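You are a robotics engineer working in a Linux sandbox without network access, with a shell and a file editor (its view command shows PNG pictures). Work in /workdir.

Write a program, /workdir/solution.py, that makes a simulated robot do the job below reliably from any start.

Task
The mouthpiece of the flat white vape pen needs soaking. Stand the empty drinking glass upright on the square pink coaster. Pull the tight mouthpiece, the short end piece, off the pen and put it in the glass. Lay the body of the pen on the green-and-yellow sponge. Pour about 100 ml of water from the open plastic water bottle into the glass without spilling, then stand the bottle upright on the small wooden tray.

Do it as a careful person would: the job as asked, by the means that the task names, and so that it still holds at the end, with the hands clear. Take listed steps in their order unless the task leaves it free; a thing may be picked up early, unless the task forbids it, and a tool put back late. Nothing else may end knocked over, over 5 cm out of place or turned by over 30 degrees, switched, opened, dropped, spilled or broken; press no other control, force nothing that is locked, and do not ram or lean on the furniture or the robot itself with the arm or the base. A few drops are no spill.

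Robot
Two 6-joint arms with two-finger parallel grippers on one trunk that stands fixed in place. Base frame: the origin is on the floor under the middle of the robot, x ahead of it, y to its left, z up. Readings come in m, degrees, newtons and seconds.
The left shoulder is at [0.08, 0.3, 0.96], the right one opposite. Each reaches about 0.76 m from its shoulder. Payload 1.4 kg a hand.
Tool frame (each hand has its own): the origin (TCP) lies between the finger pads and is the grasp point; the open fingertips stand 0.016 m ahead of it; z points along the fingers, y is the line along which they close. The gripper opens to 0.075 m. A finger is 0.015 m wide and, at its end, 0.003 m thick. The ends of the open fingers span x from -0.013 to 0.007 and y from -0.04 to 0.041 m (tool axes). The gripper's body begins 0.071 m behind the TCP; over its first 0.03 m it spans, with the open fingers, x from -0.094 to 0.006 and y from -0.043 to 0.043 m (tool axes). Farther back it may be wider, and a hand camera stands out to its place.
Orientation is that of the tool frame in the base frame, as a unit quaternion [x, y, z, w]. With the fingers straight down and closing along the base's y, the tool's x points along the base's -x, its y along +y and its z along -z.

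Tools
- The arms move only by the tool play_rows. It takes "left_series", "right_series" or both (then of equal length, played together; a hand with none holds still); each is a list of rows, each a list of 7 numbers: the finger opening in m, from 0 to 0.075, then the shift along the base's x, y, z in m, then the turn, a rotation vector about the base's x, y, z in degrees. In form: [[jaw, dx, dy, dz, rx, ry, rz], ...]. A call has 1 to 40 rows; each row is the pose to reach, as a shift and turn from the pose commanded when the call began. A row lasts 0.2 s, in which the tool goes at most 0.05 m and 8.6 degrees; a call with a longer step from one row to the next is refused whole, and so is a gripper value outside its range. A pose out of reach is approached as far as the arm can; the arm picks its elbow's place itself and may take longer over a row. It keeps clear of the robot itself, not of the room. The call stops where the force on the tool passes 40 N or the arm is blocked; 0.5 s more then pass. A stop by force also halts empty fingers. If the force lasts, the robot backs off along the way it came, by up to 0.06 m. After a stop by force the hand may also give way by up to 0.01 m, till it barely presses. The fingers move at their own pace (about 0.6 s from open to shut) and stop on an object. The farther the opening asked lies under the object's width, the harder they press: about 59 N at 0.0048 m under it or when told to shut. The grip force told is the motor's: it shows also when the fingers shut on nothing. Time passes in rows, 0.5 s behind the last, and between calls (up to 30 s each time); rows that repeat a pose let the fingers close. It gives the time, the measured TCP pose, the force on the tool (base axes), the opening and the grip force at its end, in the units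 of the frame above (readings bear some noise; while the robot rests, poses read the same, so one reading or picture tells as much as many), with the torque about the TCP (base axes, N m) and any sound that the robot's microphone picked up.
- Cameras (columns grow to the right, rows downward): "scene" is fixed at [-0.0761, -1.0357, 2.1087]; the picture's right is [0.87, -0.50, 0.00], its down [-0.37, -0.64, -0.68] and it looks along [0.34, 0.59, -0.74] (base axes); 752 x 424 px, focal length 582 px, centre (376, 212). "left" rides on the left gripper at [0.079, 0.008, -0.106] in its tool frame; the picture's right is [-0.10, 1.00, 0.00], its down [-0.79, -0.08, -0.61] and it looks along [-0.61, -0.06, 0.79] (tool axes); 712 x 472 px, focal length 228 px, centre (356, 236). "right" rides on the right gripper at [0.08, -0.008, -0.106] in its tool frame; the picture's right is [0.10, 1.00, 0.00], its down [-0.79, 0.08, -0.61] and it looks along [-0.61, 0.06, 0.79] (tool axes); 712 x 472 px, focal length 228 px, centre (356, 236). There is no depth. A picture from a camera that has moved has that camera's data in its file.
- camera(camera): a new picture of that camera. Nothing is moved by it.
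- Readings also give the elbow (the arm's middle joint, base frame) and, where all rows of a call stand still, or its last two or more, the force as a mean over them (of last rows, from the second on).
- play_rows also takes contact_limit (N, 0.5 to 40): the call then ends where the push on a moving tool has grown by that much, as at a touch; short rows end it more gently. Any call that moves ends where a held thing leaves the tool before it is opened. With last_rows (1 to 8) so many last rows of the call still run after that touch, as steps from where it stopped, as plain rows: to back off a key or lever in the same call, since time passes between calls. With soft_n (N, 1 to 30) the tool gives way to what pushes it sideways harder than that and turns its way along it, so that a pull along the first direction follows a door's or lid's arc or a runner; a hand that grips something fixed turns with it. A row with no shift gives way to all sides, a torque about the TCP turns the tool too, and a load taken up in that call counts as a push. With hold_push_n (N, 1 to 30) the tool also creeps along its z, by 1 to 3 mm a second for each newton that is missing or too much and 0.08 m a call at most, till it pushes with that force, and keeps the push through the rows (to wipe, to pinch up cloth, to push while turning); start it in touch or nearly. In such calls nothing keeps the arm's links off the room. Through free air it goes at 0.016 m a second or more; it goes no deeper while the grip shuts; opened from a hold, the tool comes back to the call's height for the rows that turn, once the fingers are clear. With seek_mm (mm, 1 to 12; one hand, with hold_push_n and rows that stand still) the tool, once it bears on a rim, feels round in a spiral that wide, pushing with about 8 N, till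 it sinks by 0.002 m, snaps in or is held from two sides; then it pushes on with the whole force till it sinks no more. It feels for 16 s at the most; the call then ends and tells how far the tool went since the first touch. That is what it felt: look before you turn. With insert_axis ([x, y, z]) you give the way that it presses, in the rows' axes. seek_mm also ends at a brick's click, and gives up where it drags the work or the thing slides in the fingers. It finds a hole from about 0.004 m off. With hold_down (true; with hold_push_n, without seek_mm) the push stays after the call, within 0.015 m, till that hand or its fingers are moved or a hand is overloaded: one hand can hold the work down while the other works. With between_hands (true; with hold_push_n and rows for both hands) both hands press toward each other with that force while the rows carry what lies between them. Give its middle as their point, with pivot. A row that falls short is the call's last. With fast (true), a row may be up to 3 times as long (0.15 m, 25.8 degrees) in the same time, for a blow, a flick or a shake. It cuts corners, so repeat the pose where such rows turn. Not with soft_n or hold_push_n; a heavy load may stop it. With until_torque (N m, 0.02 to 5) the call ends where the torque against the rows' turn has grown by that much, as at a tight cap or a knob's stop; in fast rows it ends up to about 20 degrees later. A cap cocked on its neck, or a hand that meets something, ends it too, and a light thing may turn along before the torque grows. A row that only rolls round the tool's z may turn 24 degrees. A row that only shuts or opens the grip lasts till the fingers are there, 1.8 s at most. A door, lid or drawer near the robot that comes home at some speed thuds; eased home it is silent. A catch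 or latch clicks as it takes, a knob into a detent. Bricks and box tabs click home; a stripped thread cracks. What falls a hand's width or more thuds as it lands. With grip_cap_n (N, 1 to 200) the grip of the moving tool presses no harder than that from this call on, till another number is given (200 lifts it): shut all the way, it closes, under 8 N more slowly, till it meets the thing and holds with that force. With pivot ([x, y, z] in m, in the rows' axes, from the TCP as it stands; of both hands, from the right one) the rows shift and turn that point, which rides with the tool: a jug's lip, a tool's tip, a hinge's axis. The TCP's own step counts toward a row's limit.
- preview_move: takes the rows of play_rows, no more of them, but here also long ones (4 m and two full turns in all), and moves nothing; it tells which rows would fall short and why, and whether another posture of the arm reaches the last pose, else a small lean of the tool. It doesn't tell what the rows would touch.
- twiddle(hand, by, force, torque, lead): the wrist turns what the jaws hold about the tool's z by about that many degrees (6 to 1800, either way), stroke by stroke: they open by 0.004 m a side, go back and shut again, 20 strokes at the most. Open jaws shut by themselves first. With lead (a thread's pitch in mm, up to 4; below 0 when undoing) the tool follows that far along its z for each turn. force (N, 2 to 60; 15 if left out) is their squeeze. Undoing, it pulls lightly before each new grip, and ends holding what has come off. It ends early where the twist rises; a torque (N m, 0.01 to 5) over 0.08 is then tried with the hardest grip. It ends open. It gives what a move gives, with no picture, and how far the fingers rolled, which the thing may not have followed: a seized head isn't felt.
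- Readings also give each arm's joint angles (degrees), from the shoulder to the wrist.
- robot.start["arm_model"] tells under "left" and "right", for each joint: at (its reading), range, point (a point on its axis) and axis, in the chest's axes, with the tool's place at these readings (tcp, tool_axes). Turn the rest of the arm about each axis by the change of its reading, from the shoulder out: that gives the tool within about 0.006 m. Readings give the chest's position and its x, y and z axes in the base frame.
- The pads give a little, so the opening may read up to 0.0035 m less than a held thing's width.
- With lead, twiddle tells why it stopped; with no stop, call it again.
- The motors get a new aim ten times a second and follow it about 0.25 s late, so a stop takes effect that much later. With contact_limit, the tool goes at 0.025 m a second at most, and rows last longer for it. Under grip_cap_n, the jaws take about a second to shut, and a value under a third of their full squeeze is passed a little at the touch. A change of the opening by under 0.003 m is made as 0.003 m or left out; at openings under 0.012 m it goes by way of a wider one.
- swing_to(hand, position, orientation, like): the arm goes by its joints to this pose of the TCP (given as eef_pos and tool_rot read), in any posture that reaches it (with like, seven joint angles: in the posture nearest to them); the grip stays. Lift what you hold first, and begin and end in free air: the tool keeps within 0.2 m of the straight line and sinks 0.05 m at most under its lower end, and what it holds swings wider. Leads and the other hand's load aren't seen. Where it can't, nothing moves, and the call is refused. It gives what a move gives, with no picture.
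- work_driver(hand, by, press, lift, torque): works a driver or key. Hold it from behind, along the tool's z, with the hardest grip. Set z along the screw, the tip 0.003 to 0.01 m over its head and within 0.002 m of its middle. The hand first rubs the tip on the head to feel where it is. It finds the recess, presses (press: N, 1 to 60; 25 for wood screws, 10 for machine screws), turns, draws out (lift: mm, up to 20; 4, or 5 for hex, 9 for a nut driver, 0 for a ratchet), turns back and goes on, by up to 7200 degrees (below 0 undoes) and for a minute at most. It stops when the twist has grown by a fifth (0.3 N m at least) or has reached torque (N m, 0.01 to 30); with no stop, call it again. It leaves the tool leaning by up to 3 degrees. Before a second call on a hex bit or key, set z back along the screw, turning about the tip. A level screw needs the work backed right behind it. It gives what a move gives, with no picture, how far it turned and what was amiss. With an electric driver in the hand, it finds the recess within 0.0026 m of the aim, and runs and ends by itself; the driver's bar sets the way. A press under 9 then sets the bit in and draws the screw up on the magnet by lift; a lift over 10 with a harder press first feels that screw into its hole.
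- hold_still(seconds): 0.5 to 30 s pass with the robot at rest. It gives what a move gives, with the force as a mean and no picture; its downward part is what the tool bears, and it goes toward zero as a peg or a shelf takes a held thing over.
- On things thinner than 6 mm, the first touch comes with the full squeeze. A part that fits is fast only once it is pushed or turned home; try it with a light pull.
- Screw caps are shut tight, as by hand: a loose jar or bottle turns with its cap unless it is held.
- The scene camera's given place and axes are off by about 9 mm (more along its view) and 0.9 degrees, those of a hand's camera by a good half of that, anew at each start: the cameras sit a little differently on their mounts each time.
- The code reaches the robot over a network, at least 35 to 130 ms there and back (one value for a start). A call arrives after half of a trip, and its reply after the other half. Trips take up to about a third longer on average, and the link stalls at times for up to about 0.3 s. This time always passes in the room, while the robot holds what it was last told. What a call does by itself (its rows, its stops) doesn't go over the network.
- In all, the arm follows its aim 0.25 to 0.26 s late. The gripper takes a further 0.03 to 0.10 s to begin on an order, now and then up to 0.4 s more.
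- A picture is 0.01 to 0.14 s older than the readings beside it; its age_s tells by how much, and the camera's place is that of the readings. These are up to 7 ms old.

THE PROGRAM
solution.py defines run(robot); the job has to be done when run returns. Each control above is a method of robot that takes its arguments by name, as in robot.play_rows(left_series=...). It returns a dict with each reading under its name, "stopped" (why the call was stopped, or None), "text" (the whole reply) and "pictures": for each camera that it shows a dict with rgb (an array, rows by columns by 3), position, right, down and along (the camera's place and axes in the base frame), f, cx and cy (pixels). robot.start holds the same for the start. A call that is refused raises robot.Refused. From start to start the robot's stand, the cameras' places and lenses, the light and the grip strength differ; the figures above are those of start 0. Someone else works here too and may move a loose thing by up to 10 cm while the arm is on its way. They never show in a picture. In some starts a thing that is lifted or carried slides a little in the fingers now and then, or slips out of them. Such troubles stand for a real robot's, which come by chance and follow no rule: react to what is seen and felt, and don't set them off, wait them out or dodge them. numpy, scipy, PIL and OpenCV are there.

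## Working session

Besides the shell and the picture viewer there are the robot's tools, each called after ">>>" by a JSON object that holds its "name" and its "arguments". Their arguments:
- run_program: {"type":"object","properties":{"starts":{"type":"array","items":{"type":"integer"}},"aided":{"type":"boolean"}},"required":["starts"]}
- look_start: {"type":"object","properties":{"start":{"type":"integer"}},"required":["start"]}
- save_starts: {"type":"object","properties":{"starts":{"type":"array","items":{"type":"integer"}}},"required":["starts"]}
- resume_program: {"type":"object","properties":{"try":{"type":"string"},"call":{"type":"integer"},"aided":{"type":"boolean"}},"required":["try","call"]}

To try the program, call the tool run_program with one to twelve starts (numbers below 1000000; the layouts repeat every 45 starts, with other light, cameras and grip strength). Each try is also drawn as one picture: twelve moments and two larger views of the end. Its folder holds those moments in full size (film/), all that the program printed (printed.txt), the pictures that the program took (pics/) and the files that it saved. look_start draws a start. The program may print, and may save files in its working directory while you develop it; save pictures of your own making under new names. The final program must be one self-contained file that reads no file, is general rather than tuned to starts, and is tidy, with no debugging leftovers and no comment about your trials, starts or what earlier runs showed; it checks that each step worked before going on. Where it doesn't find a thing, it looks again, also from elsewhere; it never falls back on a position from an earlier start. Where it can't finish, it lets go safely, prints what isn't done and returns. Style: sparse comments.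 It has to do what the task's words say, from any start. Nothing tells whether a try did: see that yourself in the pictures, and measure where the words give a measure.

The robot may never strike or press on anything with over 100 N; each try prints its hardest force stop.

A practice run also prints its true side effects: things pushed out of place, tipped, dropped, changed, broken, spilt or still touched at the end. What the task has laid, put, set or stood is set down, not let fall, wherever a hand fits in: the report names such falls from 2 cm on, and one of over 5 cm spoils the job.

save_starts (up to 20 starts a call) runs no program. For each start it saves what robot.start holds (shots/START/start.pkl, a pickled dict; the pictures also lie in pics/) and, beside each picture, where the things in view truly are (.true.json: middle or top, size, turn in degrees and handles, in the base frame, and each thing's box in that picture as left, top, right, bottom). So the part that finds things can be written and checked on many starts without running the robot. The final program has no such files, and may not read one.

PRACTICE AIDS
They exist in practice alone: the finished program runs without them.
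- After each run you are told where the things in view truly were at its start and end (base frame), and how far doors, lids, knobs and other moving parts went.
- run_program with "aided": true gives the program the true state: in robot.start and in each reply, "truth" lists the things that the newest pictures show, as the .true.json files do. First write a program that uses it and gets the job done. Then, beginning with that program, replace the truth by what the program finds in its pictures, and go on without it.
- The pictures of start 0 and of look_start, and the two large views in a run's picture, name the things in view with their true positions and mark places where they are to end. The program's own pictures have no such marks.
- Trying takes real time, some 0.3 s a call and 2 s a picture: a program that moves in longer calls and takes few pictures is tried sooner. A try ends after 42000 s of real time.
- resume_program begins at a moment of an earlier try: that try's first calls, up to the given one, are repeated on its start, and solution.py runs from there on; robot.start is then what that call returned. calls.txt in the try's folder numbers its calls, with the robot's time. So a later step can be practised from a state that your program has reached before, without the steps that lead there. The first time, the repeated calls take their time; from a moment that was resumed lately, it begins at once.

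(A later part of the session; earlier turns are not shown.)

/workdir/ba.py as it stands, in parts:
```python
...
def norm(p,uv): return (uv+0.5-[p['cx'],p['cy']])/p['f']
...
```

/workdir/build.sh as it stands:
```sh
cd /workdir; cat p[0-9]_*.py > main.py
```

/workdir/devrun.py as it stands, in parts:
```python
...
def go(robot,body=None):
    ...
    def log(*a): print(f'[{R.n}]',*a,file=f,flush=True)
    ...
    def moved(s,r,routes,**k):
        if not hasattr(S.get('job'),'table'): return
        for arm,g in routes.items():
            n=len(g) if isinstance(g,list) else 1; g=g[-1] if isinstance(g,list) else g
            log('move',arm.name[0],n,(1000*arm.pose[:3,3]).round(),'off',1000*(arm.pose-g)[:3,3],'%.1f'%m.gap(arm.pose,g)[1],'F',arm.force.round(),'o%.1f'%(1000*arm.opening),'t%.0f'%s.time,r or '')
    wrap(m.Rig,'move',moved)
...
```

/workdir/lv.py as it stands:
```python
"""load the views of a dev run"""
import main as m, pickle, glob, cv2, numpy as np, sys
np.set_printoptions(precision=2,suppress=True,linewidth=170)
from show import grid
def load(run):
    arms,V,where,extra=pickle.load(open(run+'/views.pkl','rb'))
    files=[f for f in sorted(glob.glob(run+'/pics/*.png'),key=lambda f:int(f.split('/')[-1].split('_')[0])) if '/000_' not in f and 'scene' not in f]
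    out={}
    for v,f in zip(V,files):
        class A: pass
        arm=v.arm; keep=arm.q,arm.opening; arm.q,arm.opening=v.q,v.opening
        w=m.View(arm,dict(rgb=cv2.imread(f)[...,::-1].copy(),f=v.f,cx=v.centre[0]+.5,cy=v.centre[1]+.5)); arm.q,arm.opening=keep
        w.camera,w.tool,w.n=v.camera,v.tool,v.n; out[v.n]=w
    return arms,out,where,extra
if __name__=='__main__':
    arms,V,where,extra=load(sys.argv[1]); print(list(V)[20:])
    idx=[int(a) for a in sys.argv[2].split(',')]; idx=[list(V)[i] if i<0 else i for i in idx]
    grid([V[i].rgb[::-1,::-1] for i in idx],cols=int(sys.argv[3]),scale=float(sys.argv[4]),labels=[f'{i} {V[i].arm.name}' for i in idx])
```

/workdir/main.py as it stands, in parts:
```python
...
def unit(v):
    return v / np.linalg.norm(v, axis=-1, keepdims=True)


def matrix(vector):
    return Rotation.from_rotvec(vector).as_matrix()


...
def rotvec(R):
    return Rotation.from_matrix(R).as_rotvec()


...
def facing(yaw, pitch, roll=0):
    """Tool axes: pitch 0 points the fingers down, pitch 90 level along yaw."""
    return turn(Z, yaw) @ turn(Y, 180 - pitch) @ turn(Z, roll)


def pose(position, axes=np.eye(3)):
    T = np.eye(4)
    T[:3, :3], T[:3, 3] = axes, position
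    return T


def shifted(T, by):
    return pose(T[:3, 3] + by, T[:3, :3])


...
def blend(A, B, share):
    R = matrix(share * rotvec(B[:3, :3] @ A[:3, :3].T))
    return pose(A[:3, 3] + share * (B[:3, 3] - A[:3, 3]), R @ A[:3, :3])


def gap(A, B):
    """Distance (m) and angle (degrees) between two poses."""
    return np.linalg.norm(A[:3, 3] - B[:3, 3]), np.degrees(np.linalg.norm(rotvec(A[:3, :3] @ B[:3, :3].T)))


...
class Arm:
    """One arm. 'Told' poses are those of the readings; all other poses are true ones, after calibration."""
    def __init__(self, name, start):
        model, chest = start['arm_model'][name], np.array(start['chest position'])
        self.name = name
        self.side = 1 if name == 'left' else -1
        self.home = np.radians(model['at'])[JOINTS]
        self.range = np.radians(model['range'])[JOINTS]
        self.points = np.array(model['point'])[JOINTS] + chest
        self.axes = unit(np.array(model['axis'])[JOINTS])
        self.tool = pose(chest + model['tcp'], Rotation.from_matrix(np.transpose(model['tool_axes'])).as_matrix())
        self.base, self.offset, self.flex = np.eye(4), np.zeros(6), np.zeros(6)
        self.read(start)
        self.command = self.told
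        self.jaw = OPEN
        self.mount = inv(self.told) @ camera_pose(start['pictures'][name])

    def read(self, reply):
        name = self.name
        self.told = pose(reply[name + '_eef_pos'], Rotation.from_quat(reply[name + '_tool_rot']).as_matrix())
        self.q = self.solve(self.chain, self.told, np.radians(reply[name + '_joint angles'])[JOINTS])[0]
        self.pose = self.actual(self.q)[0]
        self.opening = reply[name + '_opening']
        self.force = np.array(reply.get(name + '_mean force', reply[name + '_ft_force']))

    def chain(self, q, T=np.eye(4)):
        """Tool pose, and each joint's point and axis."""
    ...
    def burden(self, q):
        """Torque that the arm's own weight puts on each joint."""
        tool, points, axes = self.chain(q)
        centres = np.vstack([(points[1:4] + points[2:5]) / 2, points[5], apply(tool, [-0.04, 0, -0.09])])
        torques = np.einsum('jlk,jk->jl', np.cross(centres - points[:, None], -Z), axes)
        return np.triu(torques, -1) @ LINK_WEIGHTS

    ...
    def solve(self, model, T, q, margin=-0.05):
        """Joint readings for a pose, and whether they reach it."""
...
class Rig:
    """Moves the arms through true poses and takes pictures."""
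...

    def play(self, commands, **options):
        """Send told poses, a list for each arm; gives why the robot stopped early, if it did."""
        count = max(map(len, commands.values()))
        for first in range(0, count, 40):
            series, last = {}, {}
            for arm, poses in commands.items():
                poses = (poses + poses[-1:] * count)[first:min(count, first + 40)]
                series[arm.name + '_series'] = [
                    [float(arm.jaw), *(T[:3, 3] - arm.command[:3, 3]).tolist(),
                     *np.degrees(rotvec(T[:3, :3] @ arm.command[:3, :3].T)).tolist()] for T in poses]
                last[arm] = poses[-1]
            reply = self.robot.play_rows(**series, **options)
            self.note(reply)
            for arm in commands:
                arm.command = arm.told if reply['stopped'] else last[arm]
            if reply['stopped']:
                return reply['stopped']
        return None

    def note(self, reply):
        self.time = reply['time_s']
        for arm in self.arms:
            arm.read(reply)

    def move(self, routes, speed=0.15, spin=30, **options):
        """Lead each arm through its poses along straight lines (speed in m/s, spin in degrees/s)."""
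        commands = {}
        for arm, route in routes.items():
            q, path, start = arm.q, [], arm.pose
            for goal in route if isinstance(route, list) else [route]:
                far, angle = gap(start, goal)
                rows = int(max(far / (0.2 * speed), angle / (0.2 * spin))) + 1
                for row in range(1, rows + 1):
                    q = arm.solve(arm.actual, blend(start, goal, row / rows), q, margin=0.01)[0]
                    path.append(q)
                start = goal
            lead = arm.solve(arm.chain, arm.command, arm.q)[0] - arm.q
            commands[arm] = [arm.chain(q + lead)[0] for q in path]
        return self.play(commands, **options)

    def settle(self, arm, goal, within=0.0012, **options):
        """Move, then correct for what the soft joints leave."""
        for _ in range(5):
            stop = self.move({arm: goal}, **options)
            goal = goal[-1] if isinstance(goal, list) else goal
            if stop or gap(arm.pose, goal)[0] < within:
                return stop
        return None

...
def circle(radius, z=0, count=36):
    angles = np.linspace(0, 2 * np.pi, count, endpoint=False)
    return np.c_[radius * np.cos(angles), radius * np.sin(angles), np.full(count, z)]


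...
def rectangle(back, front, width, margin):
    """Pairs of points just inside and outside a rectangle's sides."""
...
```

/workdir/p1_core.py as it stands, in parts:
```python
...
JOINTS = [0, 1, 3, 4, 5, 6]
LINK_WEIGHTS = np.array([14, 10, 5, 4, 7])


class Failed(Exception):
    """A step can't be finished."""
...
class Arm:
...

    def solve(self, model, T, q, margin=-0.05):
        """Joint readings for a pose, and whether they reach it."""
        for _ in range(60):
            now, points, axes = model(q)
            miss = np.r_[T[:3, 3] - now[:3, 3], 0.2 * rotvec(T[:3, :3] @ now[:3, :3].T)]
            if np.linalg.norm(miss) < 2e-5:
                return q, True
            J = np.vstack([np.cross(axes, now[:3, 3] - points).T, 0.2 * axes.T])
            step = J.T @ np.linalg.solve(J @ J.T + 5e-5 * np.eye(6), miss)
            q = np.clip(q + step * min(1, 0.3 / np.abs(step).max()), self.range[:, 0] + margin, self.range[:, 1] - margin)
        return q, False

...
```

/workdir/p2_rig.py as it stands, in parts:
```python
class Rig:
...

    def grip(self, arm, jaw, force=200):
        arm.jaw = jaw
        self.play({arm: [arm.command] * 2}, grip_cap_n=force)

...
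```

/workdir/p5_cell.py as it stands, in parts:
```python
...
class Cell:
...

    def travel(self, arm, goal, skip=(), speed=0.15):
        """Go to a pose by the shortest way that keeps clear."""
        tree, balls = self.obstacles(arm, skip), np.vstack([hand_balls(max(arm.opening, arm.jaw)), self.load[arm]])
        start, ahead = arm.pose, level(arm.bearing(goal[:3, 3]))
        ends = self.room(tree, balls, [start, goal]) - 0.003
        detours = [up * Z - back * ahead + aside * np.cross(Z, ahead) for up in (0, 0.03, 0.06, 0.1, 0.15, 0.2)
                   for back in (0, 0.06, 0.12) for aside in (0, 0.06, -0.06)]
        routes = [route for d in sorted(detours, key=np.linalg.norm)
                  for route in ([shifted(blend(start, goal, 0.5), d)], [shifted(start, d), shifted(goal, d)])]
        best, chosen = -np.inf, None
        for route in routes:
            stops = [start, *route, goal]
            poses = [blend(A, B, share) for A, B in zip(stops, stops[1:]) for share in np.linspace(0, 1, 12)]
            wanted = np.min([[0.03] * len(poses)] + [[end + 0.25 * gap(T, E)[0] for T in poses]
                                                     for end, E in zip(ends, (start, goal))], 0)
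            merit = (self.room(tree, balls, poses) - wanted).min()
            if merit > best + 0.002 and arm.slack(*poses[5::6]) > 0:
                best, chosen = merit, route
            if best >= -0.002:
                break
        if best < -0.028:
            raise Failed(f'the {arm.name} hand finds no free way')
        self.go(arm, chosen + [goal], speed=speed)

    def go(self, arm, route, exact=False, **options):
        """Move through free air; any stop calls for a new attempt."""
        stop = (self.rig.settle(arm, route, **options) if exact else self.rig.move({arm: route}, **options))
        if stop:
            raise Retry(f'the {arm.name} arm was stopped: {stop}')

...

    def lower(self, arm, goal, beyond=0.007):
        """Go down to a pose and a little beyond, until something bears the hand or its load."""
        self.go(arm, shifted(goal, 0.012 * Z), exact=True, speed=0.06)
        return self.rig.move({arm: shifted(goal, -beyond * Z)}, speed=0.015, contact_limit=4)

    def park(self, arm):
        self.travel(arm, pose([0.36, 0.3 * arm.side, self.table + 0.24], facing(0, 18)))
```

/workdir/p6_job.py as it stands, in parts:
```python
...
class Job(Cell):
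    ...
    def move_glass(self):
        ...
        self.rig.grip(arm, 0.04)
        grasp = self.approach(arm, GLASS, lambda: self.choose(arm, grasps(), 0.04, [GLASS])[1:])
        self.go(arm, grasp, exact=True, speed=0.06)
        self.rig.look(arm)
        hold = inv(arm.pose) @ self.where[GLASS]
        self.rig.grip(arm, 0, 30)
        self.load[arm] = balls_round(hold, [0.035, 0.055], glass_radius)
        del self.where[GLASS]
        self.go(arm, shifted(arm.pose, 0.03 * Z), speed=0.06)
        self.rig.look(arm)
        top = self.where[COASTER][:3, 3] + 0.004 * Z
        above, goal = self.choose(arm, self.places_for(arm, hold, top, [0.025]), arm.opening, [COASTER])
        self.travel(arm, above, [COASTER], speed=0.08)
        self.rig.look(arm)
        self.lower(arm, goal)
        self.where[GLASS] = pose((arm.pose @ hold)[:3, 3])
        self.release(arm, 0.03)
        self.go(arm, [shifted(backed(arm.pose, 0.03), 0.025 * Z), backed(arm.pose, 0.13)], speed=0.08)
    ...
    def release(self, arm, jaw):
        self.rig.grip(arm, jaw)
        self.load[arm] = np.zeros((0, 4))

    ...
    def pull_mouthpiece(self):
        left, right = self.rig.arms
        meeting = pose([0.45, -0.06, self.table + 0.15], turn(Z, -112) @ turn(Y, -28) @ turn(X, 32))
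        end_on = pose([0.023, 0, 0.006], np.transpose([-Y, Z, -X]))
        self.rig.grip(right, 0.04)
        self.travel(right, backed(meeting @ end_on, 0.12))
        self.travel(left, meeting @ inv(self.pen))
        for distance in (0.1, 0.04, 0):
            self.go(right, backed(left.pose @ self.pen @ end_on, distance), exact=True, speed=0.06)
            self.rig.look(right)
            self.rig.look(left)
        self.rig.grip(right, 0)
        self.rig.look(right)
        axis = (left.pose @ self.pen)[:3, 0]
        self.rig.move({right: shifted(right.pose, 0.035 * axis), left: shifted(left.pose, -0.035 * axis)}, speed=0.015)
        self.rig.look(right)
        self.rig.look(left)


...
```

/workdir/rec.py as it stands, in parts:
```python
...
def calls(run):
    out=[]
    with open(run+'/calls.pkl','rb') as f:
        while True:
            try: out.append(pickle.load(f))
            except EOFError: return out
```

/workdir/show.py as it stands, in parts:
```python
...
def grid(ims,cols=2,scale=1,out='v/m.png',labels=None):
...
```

```bash
cd /workdir && cat > fr.py <<'E'
from off import *; import sys
def leads(run,upto=999):
    C=rec.calls(run); st=C[0][3]; arms=(m.Arm('left',st),m.Arm('right',st)); out={a.name:[] for a in arms}
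    for n,name,kw,r in C[1:upto]:
        if name!='play_rows': continue
        for a in arms:
            q0=a.q; a.read(r); rows=kw.get(a.name+'_series')
            if rows is None: continue
            T=[m.pose(a.command[:3,3]+w[1:4],m.matrix(np.radians(w[4:]))@a.command[:3,:3]) for w in rows[-2:]]
            qp=a.solve(a.chain,T[0] if len(T)>1 else a.command,a.q)[0]; qc=a.solve(a.chain,T[-1],a.q)[0]
            a.command=a.told if r['stopped'] else T[-1]
            out[a.name].append((n,np.degrees(qc-a.q),np.degrees(a.q-q0),np.degrees(qc-qp),a.burden(a.q),r['stopped']))
    return out
if __name__=='__main__':
  o=leads('runs/011_start2')
  for n,l,d,e,b,s in o['right'][:24]: print(n,'lead',l,'moved',d.round(1),'end',np.sign(e*(abs(e)>.01)).astype(int),'S' if s else '')
  C=rec.calls('runs/011_start2'); print(C[47][3]['text'][:900])
E
python fr.py
```

```text
3 lead [ 0.12 -0.39 -0.75  0.73 -0.04  0.47] moved [ -0.4 -24.   -0.2   9.8  -0.3  -0.2] end [-1 -1 -1  1 -1  1] 
6 lead [-0.12  0.7  -0.75  0.42  0.32 -0.06] moved [ 41.2  34.4 -48.7  -4.3  24.5  34.5] end [ 1  1 -1  1  1  1] 
9 lead [ 0.24 -0.94  0.41 -0.08 -0.28  0.37] moved [  3.1  -0.4   2.8  17.2 -10.    8.3] end [0 0 0 0 0 0] 
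12 lead [-0.09 -0.42  0.17 -0.42 -0.34 -0.35] moved [-23.6 -20.3  30.1 -21.2 -14.3 -16.4] end [0 0 0 0 0 0] 
15 lead [-0.14 -0.68  0.89 -0.86 -0.52 -0.1 ] moved [-21.5  -8.1  11.2 -27.1 -12.1 -36.6] end [0 0 0 0 0 0] 
18 lead [-0.51  0.52 -0.62  0.49  0.24 -0.59] moved [-11.1   7.5  -8.2  18.5  12.5 -21.6] end [0 0 0 0 0 0] 
21 lead [-0.55  0.08 -0.11  0.82 -0.85 -0.08] moved [-13.6 -22.   12.3  20.9 -15.4  23.9] end [-1 -1  1  1 -1  1] 
24 lead [ 0.1   0.88 -1.36  0.82  0.03 -0.01] moved [59.6  5.8  2.8  4.1 16.   2.8] end [ 1  1 -1  1  1 -1] 
27 lead [-0.02  0.96 -1.28  0.27 -0.31 -0.22] moved [-32.7  11.1 -12.1  -9.9 -12.8 -26. ] end [-1  1 -1 -1 -1 -1] 
30 lead [-0.06  0.68 -1.    0.28 -0.39  0.01] moved [ 0.   0.3 -0.3 -0.   0.1 -0.2] end [0 0 0 0 0 0] 
31 lead [-0.03 -0.2   0.16 -0.1  -0.02  0.07] moved [ 26.7 -12.1  38.2 -44.5  21.4  42.4] end [ 1  1  1 -1  1  1] 
33 lead [-0.41  0.79 -0.77 -0.46 -0.36 -0.31] moved [ -2.3  15.7  -4.3 -11.6  -0.8  -1.8] end [-1  1 -1 -1 -1 -1] 
35 lead [-0.39  0.76 -0.62 -0.77 -0.64 -0.53] moved [-1.3 10.  -0.7 -9.6 -0.6 -0.9] end [-1  1 -1 -1 -1 -1] 
37 lead [-0.27  0.59 -0.38 -0.39 -0.34 -0.46] moved [-0.1  0.2 -0.2 -0.4 -0.3 -0.1] end [0 0 0 0 0 0] 
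38 lead [-0.17 -1.55 -1.34 -1.02 -0.01 -0.42] moved [-0.1 -1.7 -1.6  7.  -0.3 -0. ] end [ 0 -1 -1  1  0  0] 
40 lead [ 0.28 -0.1  -1.66 -1.01  0.27 -0.73] moved [  5.1  30.9 -59.6  23.6  -1.1  -1.6] end [ 1  1 -1  1 -1 -1] 
42 lead [ 0.22 -0.24 -1.06 -1.98  0.6  -0.55] moved [ 0.5  2.2  0.8 -1.4 -0.1 -0.5] end [ 1  1  1 -1  1 -1] 
43 lead [ 0.22 -0.49 -0.76 -1.68  0.89 -0.43] moved [-0.1  0.1  0.3 -1.3  0.1  0.1] end [-1 -1  1 -1  1  1] 
44 lead [ 0.22 -0.89 -0.72 -1.96  0.87 -0.34] moved [-0.   0.1  0.3  0.6  0.3  0. ] end [ 0 -1  1  1  1  1] 
45 lead [ 0.06 -1.18 -0.96 -1.34  0.63 -0.36] moved [ 0.2 -0.1  0.3 -0.9  0.2  0.1] end [ 0 -1  1 -1 -1  1] 
46 lead [-0.09 -1.36 -1.41 -1.41  0.43 -0.36] moved [-0.  -0.1  0.2  0.7 -0.  -0. ] end [-1 -1 -1  1 -1 -1] 
47 lead [-0.01 -0.52 -0.5  -5.79  0.95 -0.38] moved [-0.2  0.2  0.7  1.  -0.7  0. ] end [-1  1  1 -1 -1  0] S
48 lead [-0.03 -0.02  0.06  0.52 -0.18  0.08] moved [ 0.   0.  -0.  -0.5  0.2 -0.1] end [0 0 0 0 0 0] 
49 lead [ 0.26 -0.93  1.56  1.4  -0.15  0.34] moved [  1.4 -22.6  15.2   6.3   0.9   1.2] end [ 1 -1  1  1  1  1] 
time_s: 52.6
left_eef_pos: [0.4178, 0.2389, 1.001]
left_tool_rot: [0.298, 0.935, -0.056, 0.183]
left_ft_force: [-0.5, -0.2, -0.2]
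left_wrist_torque: [0.01, -0.01, 0.03]
left_opening: 0.075
left_grasp_force: 0.1
left_joint angles: [8.2, 10.0, 0.0, 88.9, 61.0, 80.4, -25.4]
left_elbow: [0.1248, 0.291, 1.22]
right_eef_pos: [0.58, -0.019, 0.8391]
right_tool_rot: [-0.179, 0.935, 0.041, 0.303]
right_ft_force: [0.5, -0.6, -1.3]
right_wrist_torque: [0.04, 0.05, 0.03]
right_opening: 0.0054
right_grasp_force: 26.3
right_joint angles: [29.8, 56.8, 0.0, 57.0, 31.2, 96.6, 6.1]
right_elbow: [0.2692, -0.18, 1.105]
right joints allow a turn about the tool's z of: [110.0, -120.0]
chest position: [0.0002, -0.0001, 0.9599]
chest axes: [[1.0, 0.0, 0.0], [0.0, 1.0, 0.0], [0.0, 0.0, 1.0]]
stopped in row 3 (right hand): the force on the tool changed by as much as was asked; the commanded pose now lies on the ro
```

```bash
cd /workdir && cat > fr2.py <<'E'
from fr import *
import glob
C=rec.calls('runs/011_start2'); t=C[47][3]['text']; print(t[t.index('stopped in'):][:600])
for run in ['runs/011_start2']+sorted(glob.glob('runs/010*'))[:3]:
  o=leads(run); C=rec.calls(run); A=[];B=[]
  for name in o:
    a=m.Arm(name,C[0][3])
    for n,l,d,e,b,s in o[name]:
        if s or (run.endswith('011_start2') and n>46 and n<70): continue
        r=C[n][3]; a.read(r); T,p,ax=a.chain(a.q); tau=np.cross(ax,T[:3,3]-p)@r[name+'_ft_force']+ax@r[name+'_wrist_torque']; A.append(l);B.append(tau)
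  A=np.radians(A);B=np.array(B); k=(A*B).sum(0)/(A*A).sum(0); print(run,k.round(),(B-k*A).std(0),B.std(0))
E
python fr2.py
```

```text
stopped in row 3 (right hand): the force on the tool changed by as much as was asked; the commanded pose now lies on the row's line, as far along as the tool got
runs/011_start2 [ -1. -18. -97.  -4.  -0.  -0.] [0.46 1.13 1.37 1.32 0.2  0.13] [0.46 1.13 1.81 1.33 0.2  0.13]
runs/010_start14 [ 25.  38. -76. -45. -10. -18.] [0.26 0.46 1.05 0.98 0.11 0.1 ] [0.27 0.56 1.32 1.02 0.13 0.15]
runs/010_start2 [  2.  27. -93.  69.  -3.  -2.] [0.34 0.81 1.49 1.27 0.12 0.15] [0.34 0.85 1.72 1.33 0.12 0.15]
runs/010_start23 [-48.  52. -89. -11.   6. -21.] [0.35 0.38 1.1  1.26 0.16 0.14] [0.41 0.71 1.63 1.25 0.16 0.17]
```

```bash
cd /workdir && python - <<'E'
s=open('p2_rig.py').read()
a=s.index("    def play("); b=s.index("    def note(")
s=s[:a]+'''    def play(self, commands, **options):
        """Send told poses, a list for each arm; gives why the robot stopped early, if it did."""
        count = max(map(len, commands.values()))
        tracks = [[arm.command] + poses + poses[-1:] * (count - len(poses)) for arm, poses in commands.items()]
        rows = []
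        for n in range(count):
            parts = 1 + int(max(max(np.divide(gap(track[n], track[n + 1]), (0.048, 8.3))) for track in tracks))
            rows += [[blend(track[n], track[n + 1], (k + 1) / parts) for track in tracks] for k in range(parts)]
        for first in range(0, len(rows), 40):
            batch = dict(zip(commands, zip(*rows[first:first + 40])))
            reply = self.robot.play_rows(**options, **{arm.name + '_series': [
                [float(arm.jaw), *(T[:3, 3] - arm.command[:3, 3]).tolist(),
                 *np.degrees(rotvec(T[:3, :3] @ arm.command[:3, :3].T)).tolist()] for T in poses] for arm, poses in batch.items()})
            self.note(reply)
            for arm, poses in batch.items():
                arm.command = poses[-1]
                if reply['stopped']:
                    arm.command, arm.sense = arm.told, np.zeros(6)
            if reply['stopped']:
                return reply['stopped']
        return None

'''+s[b:]
a=s.index("    def move("); b=s.index("    def settle(")
s=s[:a]+'''    def move(self, routes, speed=0.12, spin=22, **options):
        """Ease each arm through its poses along straight lines, each joint led by what its friction holds it back."""
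        commands = {}
        for arm, route in routes.items():
            q, start, commands[arm] = arm.q, arm.pose, []
            lead = arm.solve(arm.chain, arm.command, q)[0] - q - arm.drag * arm.sense
            for goal in route if isinstance(route, list) else [route]:
                rows = int(5 * max(np.divide(gap(start, goal), (speed, spin)))) + 2
                for share in np.arange(1, rows + 1) / rows:
                    before, q = q, arm.solve(arm.actual, blend(start, goal, share ** 2 * (3 - 2 * share)), q, margin=0.01)[0]
                    arm.sense = np.clip(arm.sense + (q - before) / 0.001, -1, 1)
                    commands[arm].append(arm.chain(q + lead + arm.drag * arm.sense)[0])
                start = goal
        return self.play(commands, **options)

'''+s[b:]
open('p2_rig.py','w').write(s)
s=open('p1_core.py').read()
s=s.replace("        self.read(start)\n","        self.drag, self.sense = np.radians([0.3, 0.6, 0.6, 0.5, 0.4, 0.3]), np.zeros(6)\n        self.read(start)\n")
open('p1_core.py','w').write(s)
E
sh build.sh; cp solution.py sol_dev.py; cat > solution.py <<'E'
import sys; sys.path.insert(0,'/workdir')
from main import *
import pickle
def run(robot):
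    g=Rig(robot); rng=np.random.default_rng(1); out=[]
    T={a:pose([.5,.25*a.side,1.0],facing(0,35)) for a in g.arms}; g.move(T)
    for k in range(40):
        size=[.04,.012,.003,.003][k%4]
        goal={a:(pose(T[a][:3,3]+size*rng.normal(size=3)*[.7,.7,.2],matrix(rng.normal(size=3)*size*3)@T[a][:3,:3]) if k%4==0 else shifted(a.pose,size*unit(rng.normal(size=3)))) for a in g.arms}
        pre={a:(a.q,a.sense) for a in g.arms}
        g.move(goal,speed=.06)
        for a in g.arms: out.append((a.name,size,*pre[a],a.solve(a.chain,goal[a],a.q)[0],a.q,a.sense,a.solve(a.chain,a.command,a.q)[0],(a.pose-goal[a])[:3,3]))
    pickle.dump(out,open('fr.pkl','wb'))
E
```

```text
(no output)
```

>>> {"name": "run_program", "arguments": {"starts": [2,7]}}

```text
start 2: the program ran to its end; ended at 55 s after 41 calls; force stops 0; side effects: none; picture: runs/012_start2/film.png
truly, at the start (base frame, m): drinking glass middle [0.48, -0.17, 0.796], turned -90.0 degrees; coaster middle [0.61, -0.05, 0.752], turned -90.0 degrees; vape pen middle [0.459, 0.332, 0.756], turned 68.0 degrees; vape mouthpiece middle [0.509, 0.312, 0.756], turned 68.0 degrees; sponge middle [0.45, -0.04, 0.766]; water bottle middle [0.62, -0.21, 0.856], turned -90.0 degrees; wooden tray middle [0.48, -0.3, 0.756], turned 0.0 degrees; end of the coiled cable middle [0.396, 0.418, 0.756], turned -79.0 degrees; studio headphones middle [0.482, 0.145, 0.792], turned -66.0 degrees; headphone cable middle [0.393, 0.35, 0.655]; B5 piano key middle [0.655, 0.356, 0.792], turned to -0.0 degrees (shut 0.0, open 3.0); C6 piano key middle [0.664, 0.335, 0.792], turned to -0.0 degrees (shut 0.0, open 3.0); A5 piano key middle [0.656, 0.381, 0.792], turned to -0.0 degrees (shut 0.0, open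 3.0); G5 piano key middle [0.657, 0.407, 0.792], turned to -0.0 degrees (shut 0.0, open 3.0); F5 piano key middle [0.657, 0.432, 0.792], turned to -0.0 degrees (shut 0.0, open 3.0); A sharp 5 piano key middle [0.692, 0.366, 0.798], turned to -0.0 degrees (shut 0.0, open 3.0)
truly, at the end (base frame, m): drinking glass middle [0.48, -0.17, 0.796], turned -90.0 degrees; coaster middle [0.61, -0.05, 0.752], turned -90.0 degrees; vape pen middle [0.459, 0.332, 0.756], turned 68.0 degrees; vape mouthpiece middle [0.509, 0.312, 0.756], turned 68.0 degrees; sponge middle [0.45, -0.04, 0.766]; water bottle middle [0.62, -0.21, 0.856], turned -90.0 degrees; wooden tray middle [0.48, -0.3, 0.756], turned 0.0 degrees; studio headphones middle [0.482, 0.145, 0.792], turned -66.0 degrees; B5 piano key middle [0.655, 0.356, 0.792], turned to -0.0 degrees (shut 0.0, open 3.0); C6 piano key middle [0.664, 0.335, 0.792], turned to -0.0 degrees (shut 0.0, open 3.0); end of the coiled cable middle [0.396, 0.418, 0.756], turned -79.0 degrees; A5 piano key middle [0.656, 0.381, 0.792], turned to -0.0 degrees (shut 0.0, open 3.0); G5 piano key middle [0.657, 0.407, 0.792], turned to -0.0 degrees (shut 0.0, open 3.0); A sharp 5 piano key middle [0.692, 0.366, 0.798], turned to -0.0 degrees (shut 0.0, open 3.0); patch lead plug middle [0.697, -0.302, 0.755], turned -171.0 degrees; coiled headphone cable middle [0.684, 0.325, 0.758]
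truly, parts that move: B5 piano key turns from 0 (shut) to 3 (open) degrees: -0 at the start, -0 to -0 on the way, -0 at the end; C6 piano key turns from 0 (shut) to 3 (open) degrees: -0 at the start, -0 to -0 on the way, -0 at the end; A5 piano key turns from 0 (shut) to 3 (open) degrees: -0 at the start, -0 to -0 on the way, -0 at the end; G5 piano key turns from 0 (shut) to 3 (open) degrees: -0 at the start, -0 to -0 on the way, -0 at the end; F5 piano key turns from 0 (shut) to 3 (open) degrees: -0 at the start, -0 to -0 on the way, -0 at the end; A sharp 5 piano key turns from 0 (shut) to 3 (open) degrees: -0 at the start, -0 to -0 on the way, -0 at the end; G sharp 5 piano key turns from 0 (shut) to 3 (open) degrees: -0 at the start, -0 to -0 on the way, -0 at the end

start 7: the program ran to its end; ended at 55 s after 41 calls; force stops 0; side effects: none; picture: runs/012_start7/film.png
truly, at the start (base frame, m): drinking glass middle [0.48, -0.22, 0.796], turned -90.0 degrees; coaster middle [0.61, -0.1, 0.752], turned -90.0 degrees; vape pen middle [0.459, 0.282, 0.756], turned 68.0 degrees; vape mouthpiece middle [0.509, 0.262, 0.756], turned 68.0 degrees; sponge middle [0.45, -0.09, 0.766]; water bottle middle [0.62, -0.26, 0.856], turned -90.0 degrees; wooden tray middle [0.48, -0.35, 0.756], turned 0.0 degrees; end of the coiled cable middle [0.396, 0.368, 0.756], turned -79.0 degrees; studio headphones middle [0.482, 0.095, 0.792], turned -66.0 degrees; headphone cable middle [0.393, 0.3, 0.655]; B5 piano key middle [0.655, 0.306, 0.792], turned to -0.0 degrees (shut 0.0, open 3.0); A5 piano key middle [0.656, 0.331, 0.792], turned to -0.0 degrees (shut 0.0, open 3.0); G5 piano key middle [0.657, 0.357, 0.792], turned to -0.0 degrees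 (shut 0.0, open 3.0); C6 piano key middle [0.664, 0.285, 0.792], turned to -0.0 degrees (shut 0.0, open 3.0); F5 piano key middle [0.657, 0.382, 0.792], turned to -0.0 degrees (shut 0.0, open 3.0); chequered mouse pad middle [0.534, 0.522, 0.751], turned -91.0 degrees
truly, at the end (base frame, m): drinking glass middle [0.48, -0.22, 0.796], turned -90.0 degrees; coaster middle [0.61, -0.1, 0.752], turned -90.0 degrees; vape pen middle [0.459, 0.282, 0.756], turned 68.0 degrees; vape mouthpiece middle [0.509, 0.262, 0.756], turned 68.0 degrees; sponge middle [0.45, -0.09, 0.766]; water bottle middle [0.62, -0.26, 0.856], turned -90.0 degrees; wooden tray middle [0.48, -0.35, 0.756], turned 0.0 degrees; studio headphones middle [0.482, 0.095, 0.792], turned -66.0 degrees; end of the coiled cable middle [0.396, 0.368, 0.756], turned -79.0 degrees; B5 piano key middle [0.655, 0.306, 0.792], turned to -0.0 degrees (shut 0.0, open 3.0); C6 piano key middle [0.664, 0.285, 0.792], turned to -0.0 degrees (shut 0.0, open 3.0); A5 piano key middle [0.656, 0.331, 0.792], turned to -0.0 degrees (shut 0.0, open 3.0); G5 piano key middle [0.657, 0.357, 0.792], turned to -0.0 degrees (shut 0.0, open 3.0); F5 piano key middle [0.657, 0.382, 0.792], turned to -0.0 degrees (shut 0.0, open 3.0); A sharp 5 piano key middle [0.692, 0.316, 0.798], turned to -0.0 degrees (shut 0.0, open 3.0); usb stick middle [0.721, -0.267, 0.754], turned -70.0 degrees
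truly, parts that move: B5 piano key turns from 0 (shut) to 3 (open) degrees: -0 at the start, -0 to -0 on the way, -0 at the end; A5 piano key turns from 0 (shut) to 3 (open) degrees: -0 at the start, -0 to -0 on the way, -0 at the end; G5 piano key turns from 0 (shut) to 3 (open) degrees: -0 at the start, -0 to -0 on the way, -0 at the end; C6 piano key turns from 0 (shut) to 3 (open) degrees: -0 at the start, -0 to -0 on the way, -0 at the end; F5 piano key turns from 0 (shut) to 3 (open) degrees: -0 at the start, -0 to -0 on the way, -0 at the end; A sharp 5 piano key turns from 0 (shut) to 3 (open) degrees: -0 at the start, -0 to -0 on the way, -0 at the end; G sharp 5 piano key turns from 0 (shut) to 3 (open) degrees: -0 at the start, -0 to -0 on the way, -0 at the end; E5 piano key turns from 0 (shut) to 3 (open) degrees: -0 at the start, -0 to -0 on the way, -0 at the end
```

```bash
cd /workdir && cat > fr3.py <<'E'
import pickle,numpy as np,sys,matplotlib; matplotlib.use('Agg'); import matplotlib.pyplot as plt
np.set_printoptions(precision=2,suppress=True,linewidth=170)
fig,ax=plt.subplots(2,6,figsize=(16,6))
for i,run in enumerate(sys.argv[1:]):
  D=pickle.load(open(run+'/fr.pkl','rb'))
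  for name in('left','right'):
    d=[x for x in D if x[0]==name]; size=np.array([x[1] for x in d]); q0,s0,qt,q1,s1,qc,off=[np.array([x[k] for x in d]) for k in range(2,9)]
    print(run,name,[np.round(1000*np.sqrt((off[size==s]**2).sum(1).mean()),1) for s in(.04,.012,.003)],1000*np.linalg.norm(off,axis=1).max())
    for j in range(6):
        ax[i,j].plot(np.arcsinh(np.degrees(q1-q0)[:,j]*5),np.degrees(qc-q1)[:,j],'.'); ax[i,j].grid(True)
plt.tight_layout(); plt.savefig('v/m.png',dpi=80)
E
python fr3.py runs/012_start2 runs/012_start7
```

```text
Traceback (most recent call last):
  File "/workdir/fr3.py", line 1, in <module>
    import pickle,numpy as np,sys,matplotlib; matplotlib.use('Agg'); import matplotlib.pyplot as plt
    ^^^^^^^^^^^^^^^^^^^^^^^^^^^^^^^^^^^^^^^^
ModuleNotFoundError: No module named 'matplotlib'
```

```bash
cd /workdir && cat > plot.py <<'E'
import numpy as np,cv2
COL=[(200,0,0),(0,130,0),(0,0,220),(200,120,0),(150,0,150),(0,150,150)]
def panel(series,xl,yl,W=260,H=240,xs=None,ys=None,line=False):
    im=np.full((H,W,3),255,np.uint8); f=lambda x,y:(int((x-xl[0])/(xl[1]-xl[0])*W),int(H-(y-yl[0])/(yl[1]-yl[0])*H))
    for x in xs if xs is not None else []: cv2.line(im,f(x,yl[0]),f(x,yl[1]),(210,)*3); cv2.putText(im,'%g'%round(x,3),(f(x,0)[0]+1,H-3),0,.3,(0,0,0))
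    for y in ys if ys is not None else []: cv2.line(im,f(xl[0],y),f(xl[1],y),(210,)*3); cv2.putText(im,'%g'%round(y,3),(1,f(0,y)[1]-1),0,.3,(0,0,0))
    for k,(x,y) in enumerate(series):
        P=[f(a,b) for a,b in zip(x,y)]
        if line: cv2.polylines(im,[np.array(P)],False,COL[k%6],1,cv2.LINE_AA)
        else:
            for p in P: cv2.circle(im,p,2,COL[k%6],-1)
    cv2.rectangle(im,(0,0),(W-1,H-1),(0,0,0)); return im
E
cat > fr3.py <<'E'
import pickle,numpy as np,sys; from plot import *; from show import grid
np.set_printoptions(precision=2,suppress=True,linewidth=170)
ims=[]
for i,run in enumerate(sys.argv[1:]):
  D=pickle.load(open(run+'/fr.pkl','rb')); S=[[] for j in range(6)]
  for name in('left','right'):
    d=[x for x in D if x[0]==name]; size=np.array([x[1] for x in d]); q0,s0,qt,q1,s1,qc,off=[np.array([x[k] for x in d]) for k in range(2,9)]
    print(run,name,[float(np.round(1000*np.sqrt((off[size==s]**2).sum(1).mean()),1)) for s in(.04,.012,.003)],1000*np.linalg.norm(off,axis=1).max())
    for j in range(6): S[j].append((np.arcsinh(np.degrees(q1-q0)[:,j]*5),np.degrees(qc-q1)[:,j]))
  ims+=[panel(s,(-6,6),(-1.6,1.6),W=230,xs=[0],ys=[-1,-.5,0,.5,1]) for s in S]
grid(ims,cols=6)
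E
python fr3.py runs/012_start2 runs/012_start7
```

```text
runs/012_start2 left [17.7, 9.5, 5.0] 53.41002841499131
runs/012_start2 right [3.2, 1.9, 1.5] 7.773503319992736
runs/012_start7 left [2.6, 3.0, 1.7] 8.58161367722591
runs/012_start7 right [1.8, 1.6, 1.5] 2.680278670777027
```

View /workdir/v/m.png

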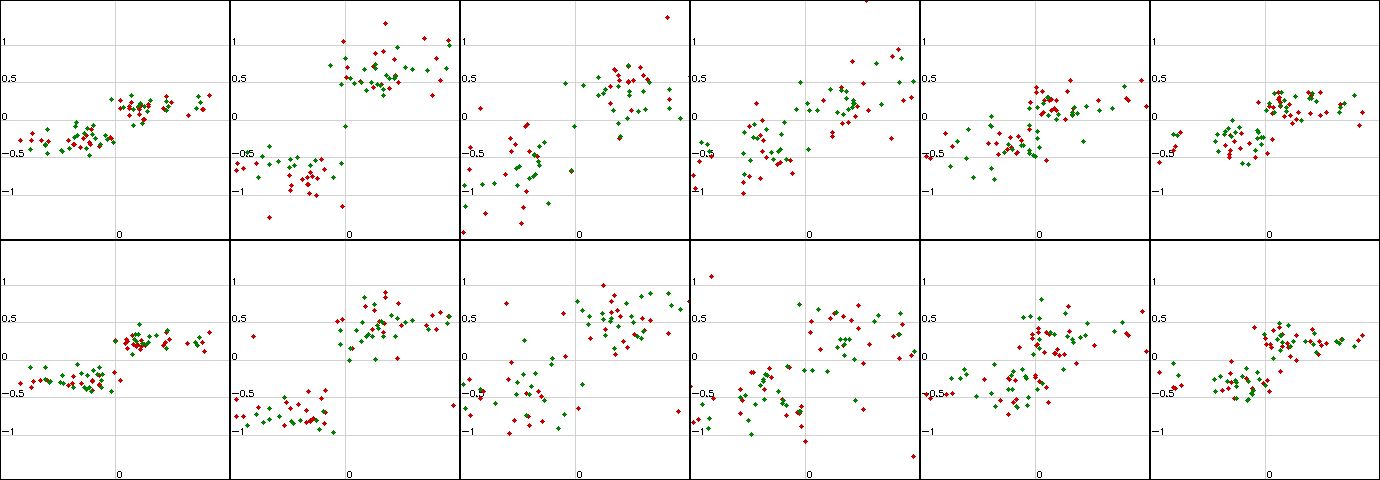

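```bash
cd /workdir && cp sol_dev.py solution.py
python - <<'E'
s=open('p1_core.py').read()
s=s.replace("self.drag, self.sense = np.radians([0.3, 0.6, 0.6, 0.5, 0.4, 0.3]), np.zeros(6)","self.sense, self.push = np.zeros(6), np.zeros(3)")
s=s.replace("LINK_WEIGHTS = np.array([14, 10, 5, 4, 7])\n","LINK_WEIGHTS = np.array([14, 10, 5, 4, 7])\nSTIFFNESS = np.array([80, 80, 80, 12, 10, 10])\nFRICTION = np.radians([0.24, 0.58, 0.5, 0.35, 0.3, 0.25])\n")
s=s.replace("    def solve(self, model","""    def lag(self, q, push):
        \"\"\"How far the joints trail their aim through friction, and through a force that the hand exerts.\"\"\"
        tool, points, axes = self.chain(q)
        return FRICTION * self.sense + np.cross(axes, tool[:3, 3] - points) @ push / STIFFNESS

    def solve(self, model""")
open('p1_core.py','w').write(s)
s=open('p2_rig.py').read()
a=s.index("    def move("); b=s.index("    def grip(")
s=s[:a]+'''    def move(self, routes, speed=0.12, spin=22, pushes=None, **options):
        """Ease each arm through its poses along straight lines; pushes are the forces that the hands take up meanwhile."""
        commands = {}
        for arm, route in routes.items():
            q, start, commands[arm] = arm.q, arm.pose, []
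            lead = arm.solve(arm.chain, arm.command, q)[0] - q - arm.lag(q, arm.push)
            push = (pushes or {}).get(arm, arm.push)
            for goal in route if isinstance(route, list) else [route]:
                rows = int(5 * max(np.divide(gap(start, goal), (speed, spin)))) + (2 if push is arm.push else 5)
                for share in np.arange(1, rows + 1) / rows:
                    before, q = q, arm.solve(arm.actual, blend(start, goal, share ** 2 * (3 - 2 * share)), q, margin=0.01)[0]
                    arm.sense = np.clip(arm.sense + (q - before) / 0.001, -1, 1)
                    commands[arm].append(arm.chain(q + lead + arm.lag(q, arm.push + share * (push - arm.push)))[0])
                start, arm.push = goal, push
        return self.play(commands, **options)

    def settle(self, arm, goal, within=0.0016, **options):
        """Move, then correct for what the soft joints leave."""
        for _ in range(4):
            stop = self.move({arm: goal}, **options)
            goal = goal[-1] if isinstance(goal, list) else goal
            if stop or gap(arm.pose, goal)[0] < within:
                return stop
        return None

'''+s[b:]
s=s.replace("arm.command, arm.sense = arm.told, np.zeros(6)","arm.command, arm.sense = arm.told, np.zeros(6)")
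open('p2_rig.py','w').write(s)
s=open('p5_cell.py').read()
a=s.index("    def lower("); b=s.index("    def park(")
s=s[:a]+'''    def lower(self, arm, goal):
        """Go down to about a pose, until something bears the hand or its load."""
        self.go(arm, shifted(goal, 0.007 * Z), exact=True, speed=0.06)
        for depth in (0.001, 0.004, 0.007, 0.01):
            self.go(arm, shifted(goal, -depth * Z), speed=0.02)
            if arm.pose[2, 3] > goal[2, 3] - depth + 0.0025:
                break

'''+s[b:]
s=s.replace("skip=(), speed=0.15","skip=(), speed=0.12")
open('p5_cell.py','w').write(s)
s=open('p6_job.py').read()
s=s.replace("        self.go(arm, shifted(arm.pose, 0.03 * Z), speed=0.06)\n","        self.go(arm, [arm.pose, shifted(arm.pose, 0.025 * Z)], speed=0.06, pushes={arm: 2.5 * Z})\n")
s=s.replace("        self.rig.grip(arm, jaw)\n","        if arm.push.any():\n            self.rig.move({arm: arm.pose}, pushes={arm: np.zeros(3)})\n        self.rig.grip(arm, jaw)\n")
s=s.replace('''        self.rig.move({right: shifted(right.pose, 0.035 * axis), left: shifted(left.pose, -0.035 * axis)}, speed=0.015)
''','''        held = {left: left.pose, right: right.pose}
        span = (right.pose - left.pose)[:3, 3] @ axis
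        for force in range(3, 46, 3):
            stop = self.rig.move(held, pushes={left: -force * axis, right: force * axis})
            if stop or (right.pose - left.pose)[:3, 3] @ axis > span + 0.015:
                break
        self.rig.move({arm: arm.pose for arm in held}, pushes={arm: np.zeros(3) for arm in held}) if stop else None
''')
open('p6_job.py','w').write(s)
s=open('devrun.py').read()
s=s.replace("'t%.0f'%s.time,r or '')","'t%.0f'%s.time,(r or '')[:150])")
open('devrun.py','w').write(s)
E
sh build.sh
```

```text
(no output)
```

>>> {"name": "run_program", "arguments": {"starts": [3]}}

```text
start 3: the program ran to its end; ended at 115 s after 93 calls; force stops 0; side effects: vape is still touched; vape/cap is still touched; picture: runs/013_start3/film.png
truly, at the start (base frame, m): drinking glass middle [0.48, -0.22, 0.796], turned -90.0 degrees; coaster middle [0.61, -0.1, 0.752], turned -90.0 degrees; vape pen middle [0.459, 0.282, 0.756], turned 68.0 degrees; vape mouthpiece middle [0.509, 0.262, 0.756], turned 68.0 degrees; sponge middle [0.45, -0.09, 0.766]; water bottle middle [0.62, -0.26, 0.856], turned -90.0 degrees; wooden tray middle [0.48, -0.35, 0.756], turned 0.0 degrees; end of the coiled cable middle [0.396, 0.368, 0.756], turned -79.0 degrees; studio headphones middle [0.482, 0.095, 0.792], turned -66.0 degrees; headphone cable middle [0.393, 0.3, 0.655]; B5 piano key middle [0.655, 0.306, 0.792], turned to -0.0 degrees (shut 0.0, open 3.0); A5 piano key middle [0.656, 0.331, 0.792], turned to -0.0 degrees (shut 0.0, open 3.0); G5 piano key middle [0.657, 0.357, 0.792], turned to -0.0 degrees (shut 0.0, open 3.0); C6 piano key middle [0.664, 0.285, 0.792], turned to -0.0 degrees (shut 0.0, open 3.0); F5 piano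 key middle [0.657, 0.382, 0.792], turned to -0.0 degrees (shut 0.0, open 3.0); chequered mouse pad middle [0.534, 0.522, 0.751], turned -91.0 degrees
truly, at the end (base frame, m): drinking glass middle [0.609, -0.101, 0.8], turned -84.0 degrees; coaster middle [0.61, -0.1, 0.752], turned -90.0 degrees; vape pen middle [0.484, 0.024, 0.862], turned 0.0 degrees; vape mouthpiece middle [0.448, -0.07, 0.914], turned -6.0 degrees; sponge middle [0.45, -0.09, 0.766]; water bottle middle [0.62, -0.26, 0.856], turned -90.0 degrees; wooden tray middle [0.48, -0.35, 0.756], turned 0.0 degrees; studio headphones middle [0.482, 0.095, 0.792], turned -66.0 degrees; wireless headset middle [0.707, 0.154, 0.79], turned -66.0 degrees; C6 piano key middle [0.664, 0.285, 0.792], turned to -0.0 degrees (shut 0.0, open 3.0); coiled headphone cable middle [0.684, 0.275, 0.758]; B5 piano key middle [0.655, 0.306, 0.792], turned to -0.0 degrees (shut 0.0, open 3.0); braided charging cable middle [0.696, 0.282, 0.739]; headphone cable middle [0.393, 0.3, 0.655]; A5 piano key middle [0.656, 0.331, 0.792], turned to -0.0 degrees (shut 0.0, open 3.0); usb stick middle [0.721, -0.267, 0.754], turned -70.0 degrees
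truly, parts that move: B5 piano key turns from 0 (shut) to 3 (open) degrees: -0 at the start, -0 to -0 on the way, -0 at the end; A5 piano key turns from 0 (shut) to 3 (open) degrees: -0 at the start, -0 to -0 on the way, -0 at the end; G5 piano key turns from 0 (shut) to 3 (open) degrees: -0 at the start, -0 to -0 on the way, -0 at the end; C6 piano key turns from 0 (shut) to 3 (open) degrees: -0 at the start, -0 to -0 on the way, -0 at the end; F5 piano key turns from 0 (shut) to 3 (open) degrees: -0 at the start, -0 to -0 on the way, -0 at the end; E5 piano key turns from 0 (shut) to 3 (open) degrees: -0 at the start, -0 to -0 on the way, -0 at the end; menu mouse button slides from 0 (shut) to 1 (open) mm: -0 at the start, -0 to -0 on the way, -0 at the end; D5 piano key turns from 0 (shut) to 3 (open) degrees: -0 at the start, -0 to -0 on the way, -0 at the end
```

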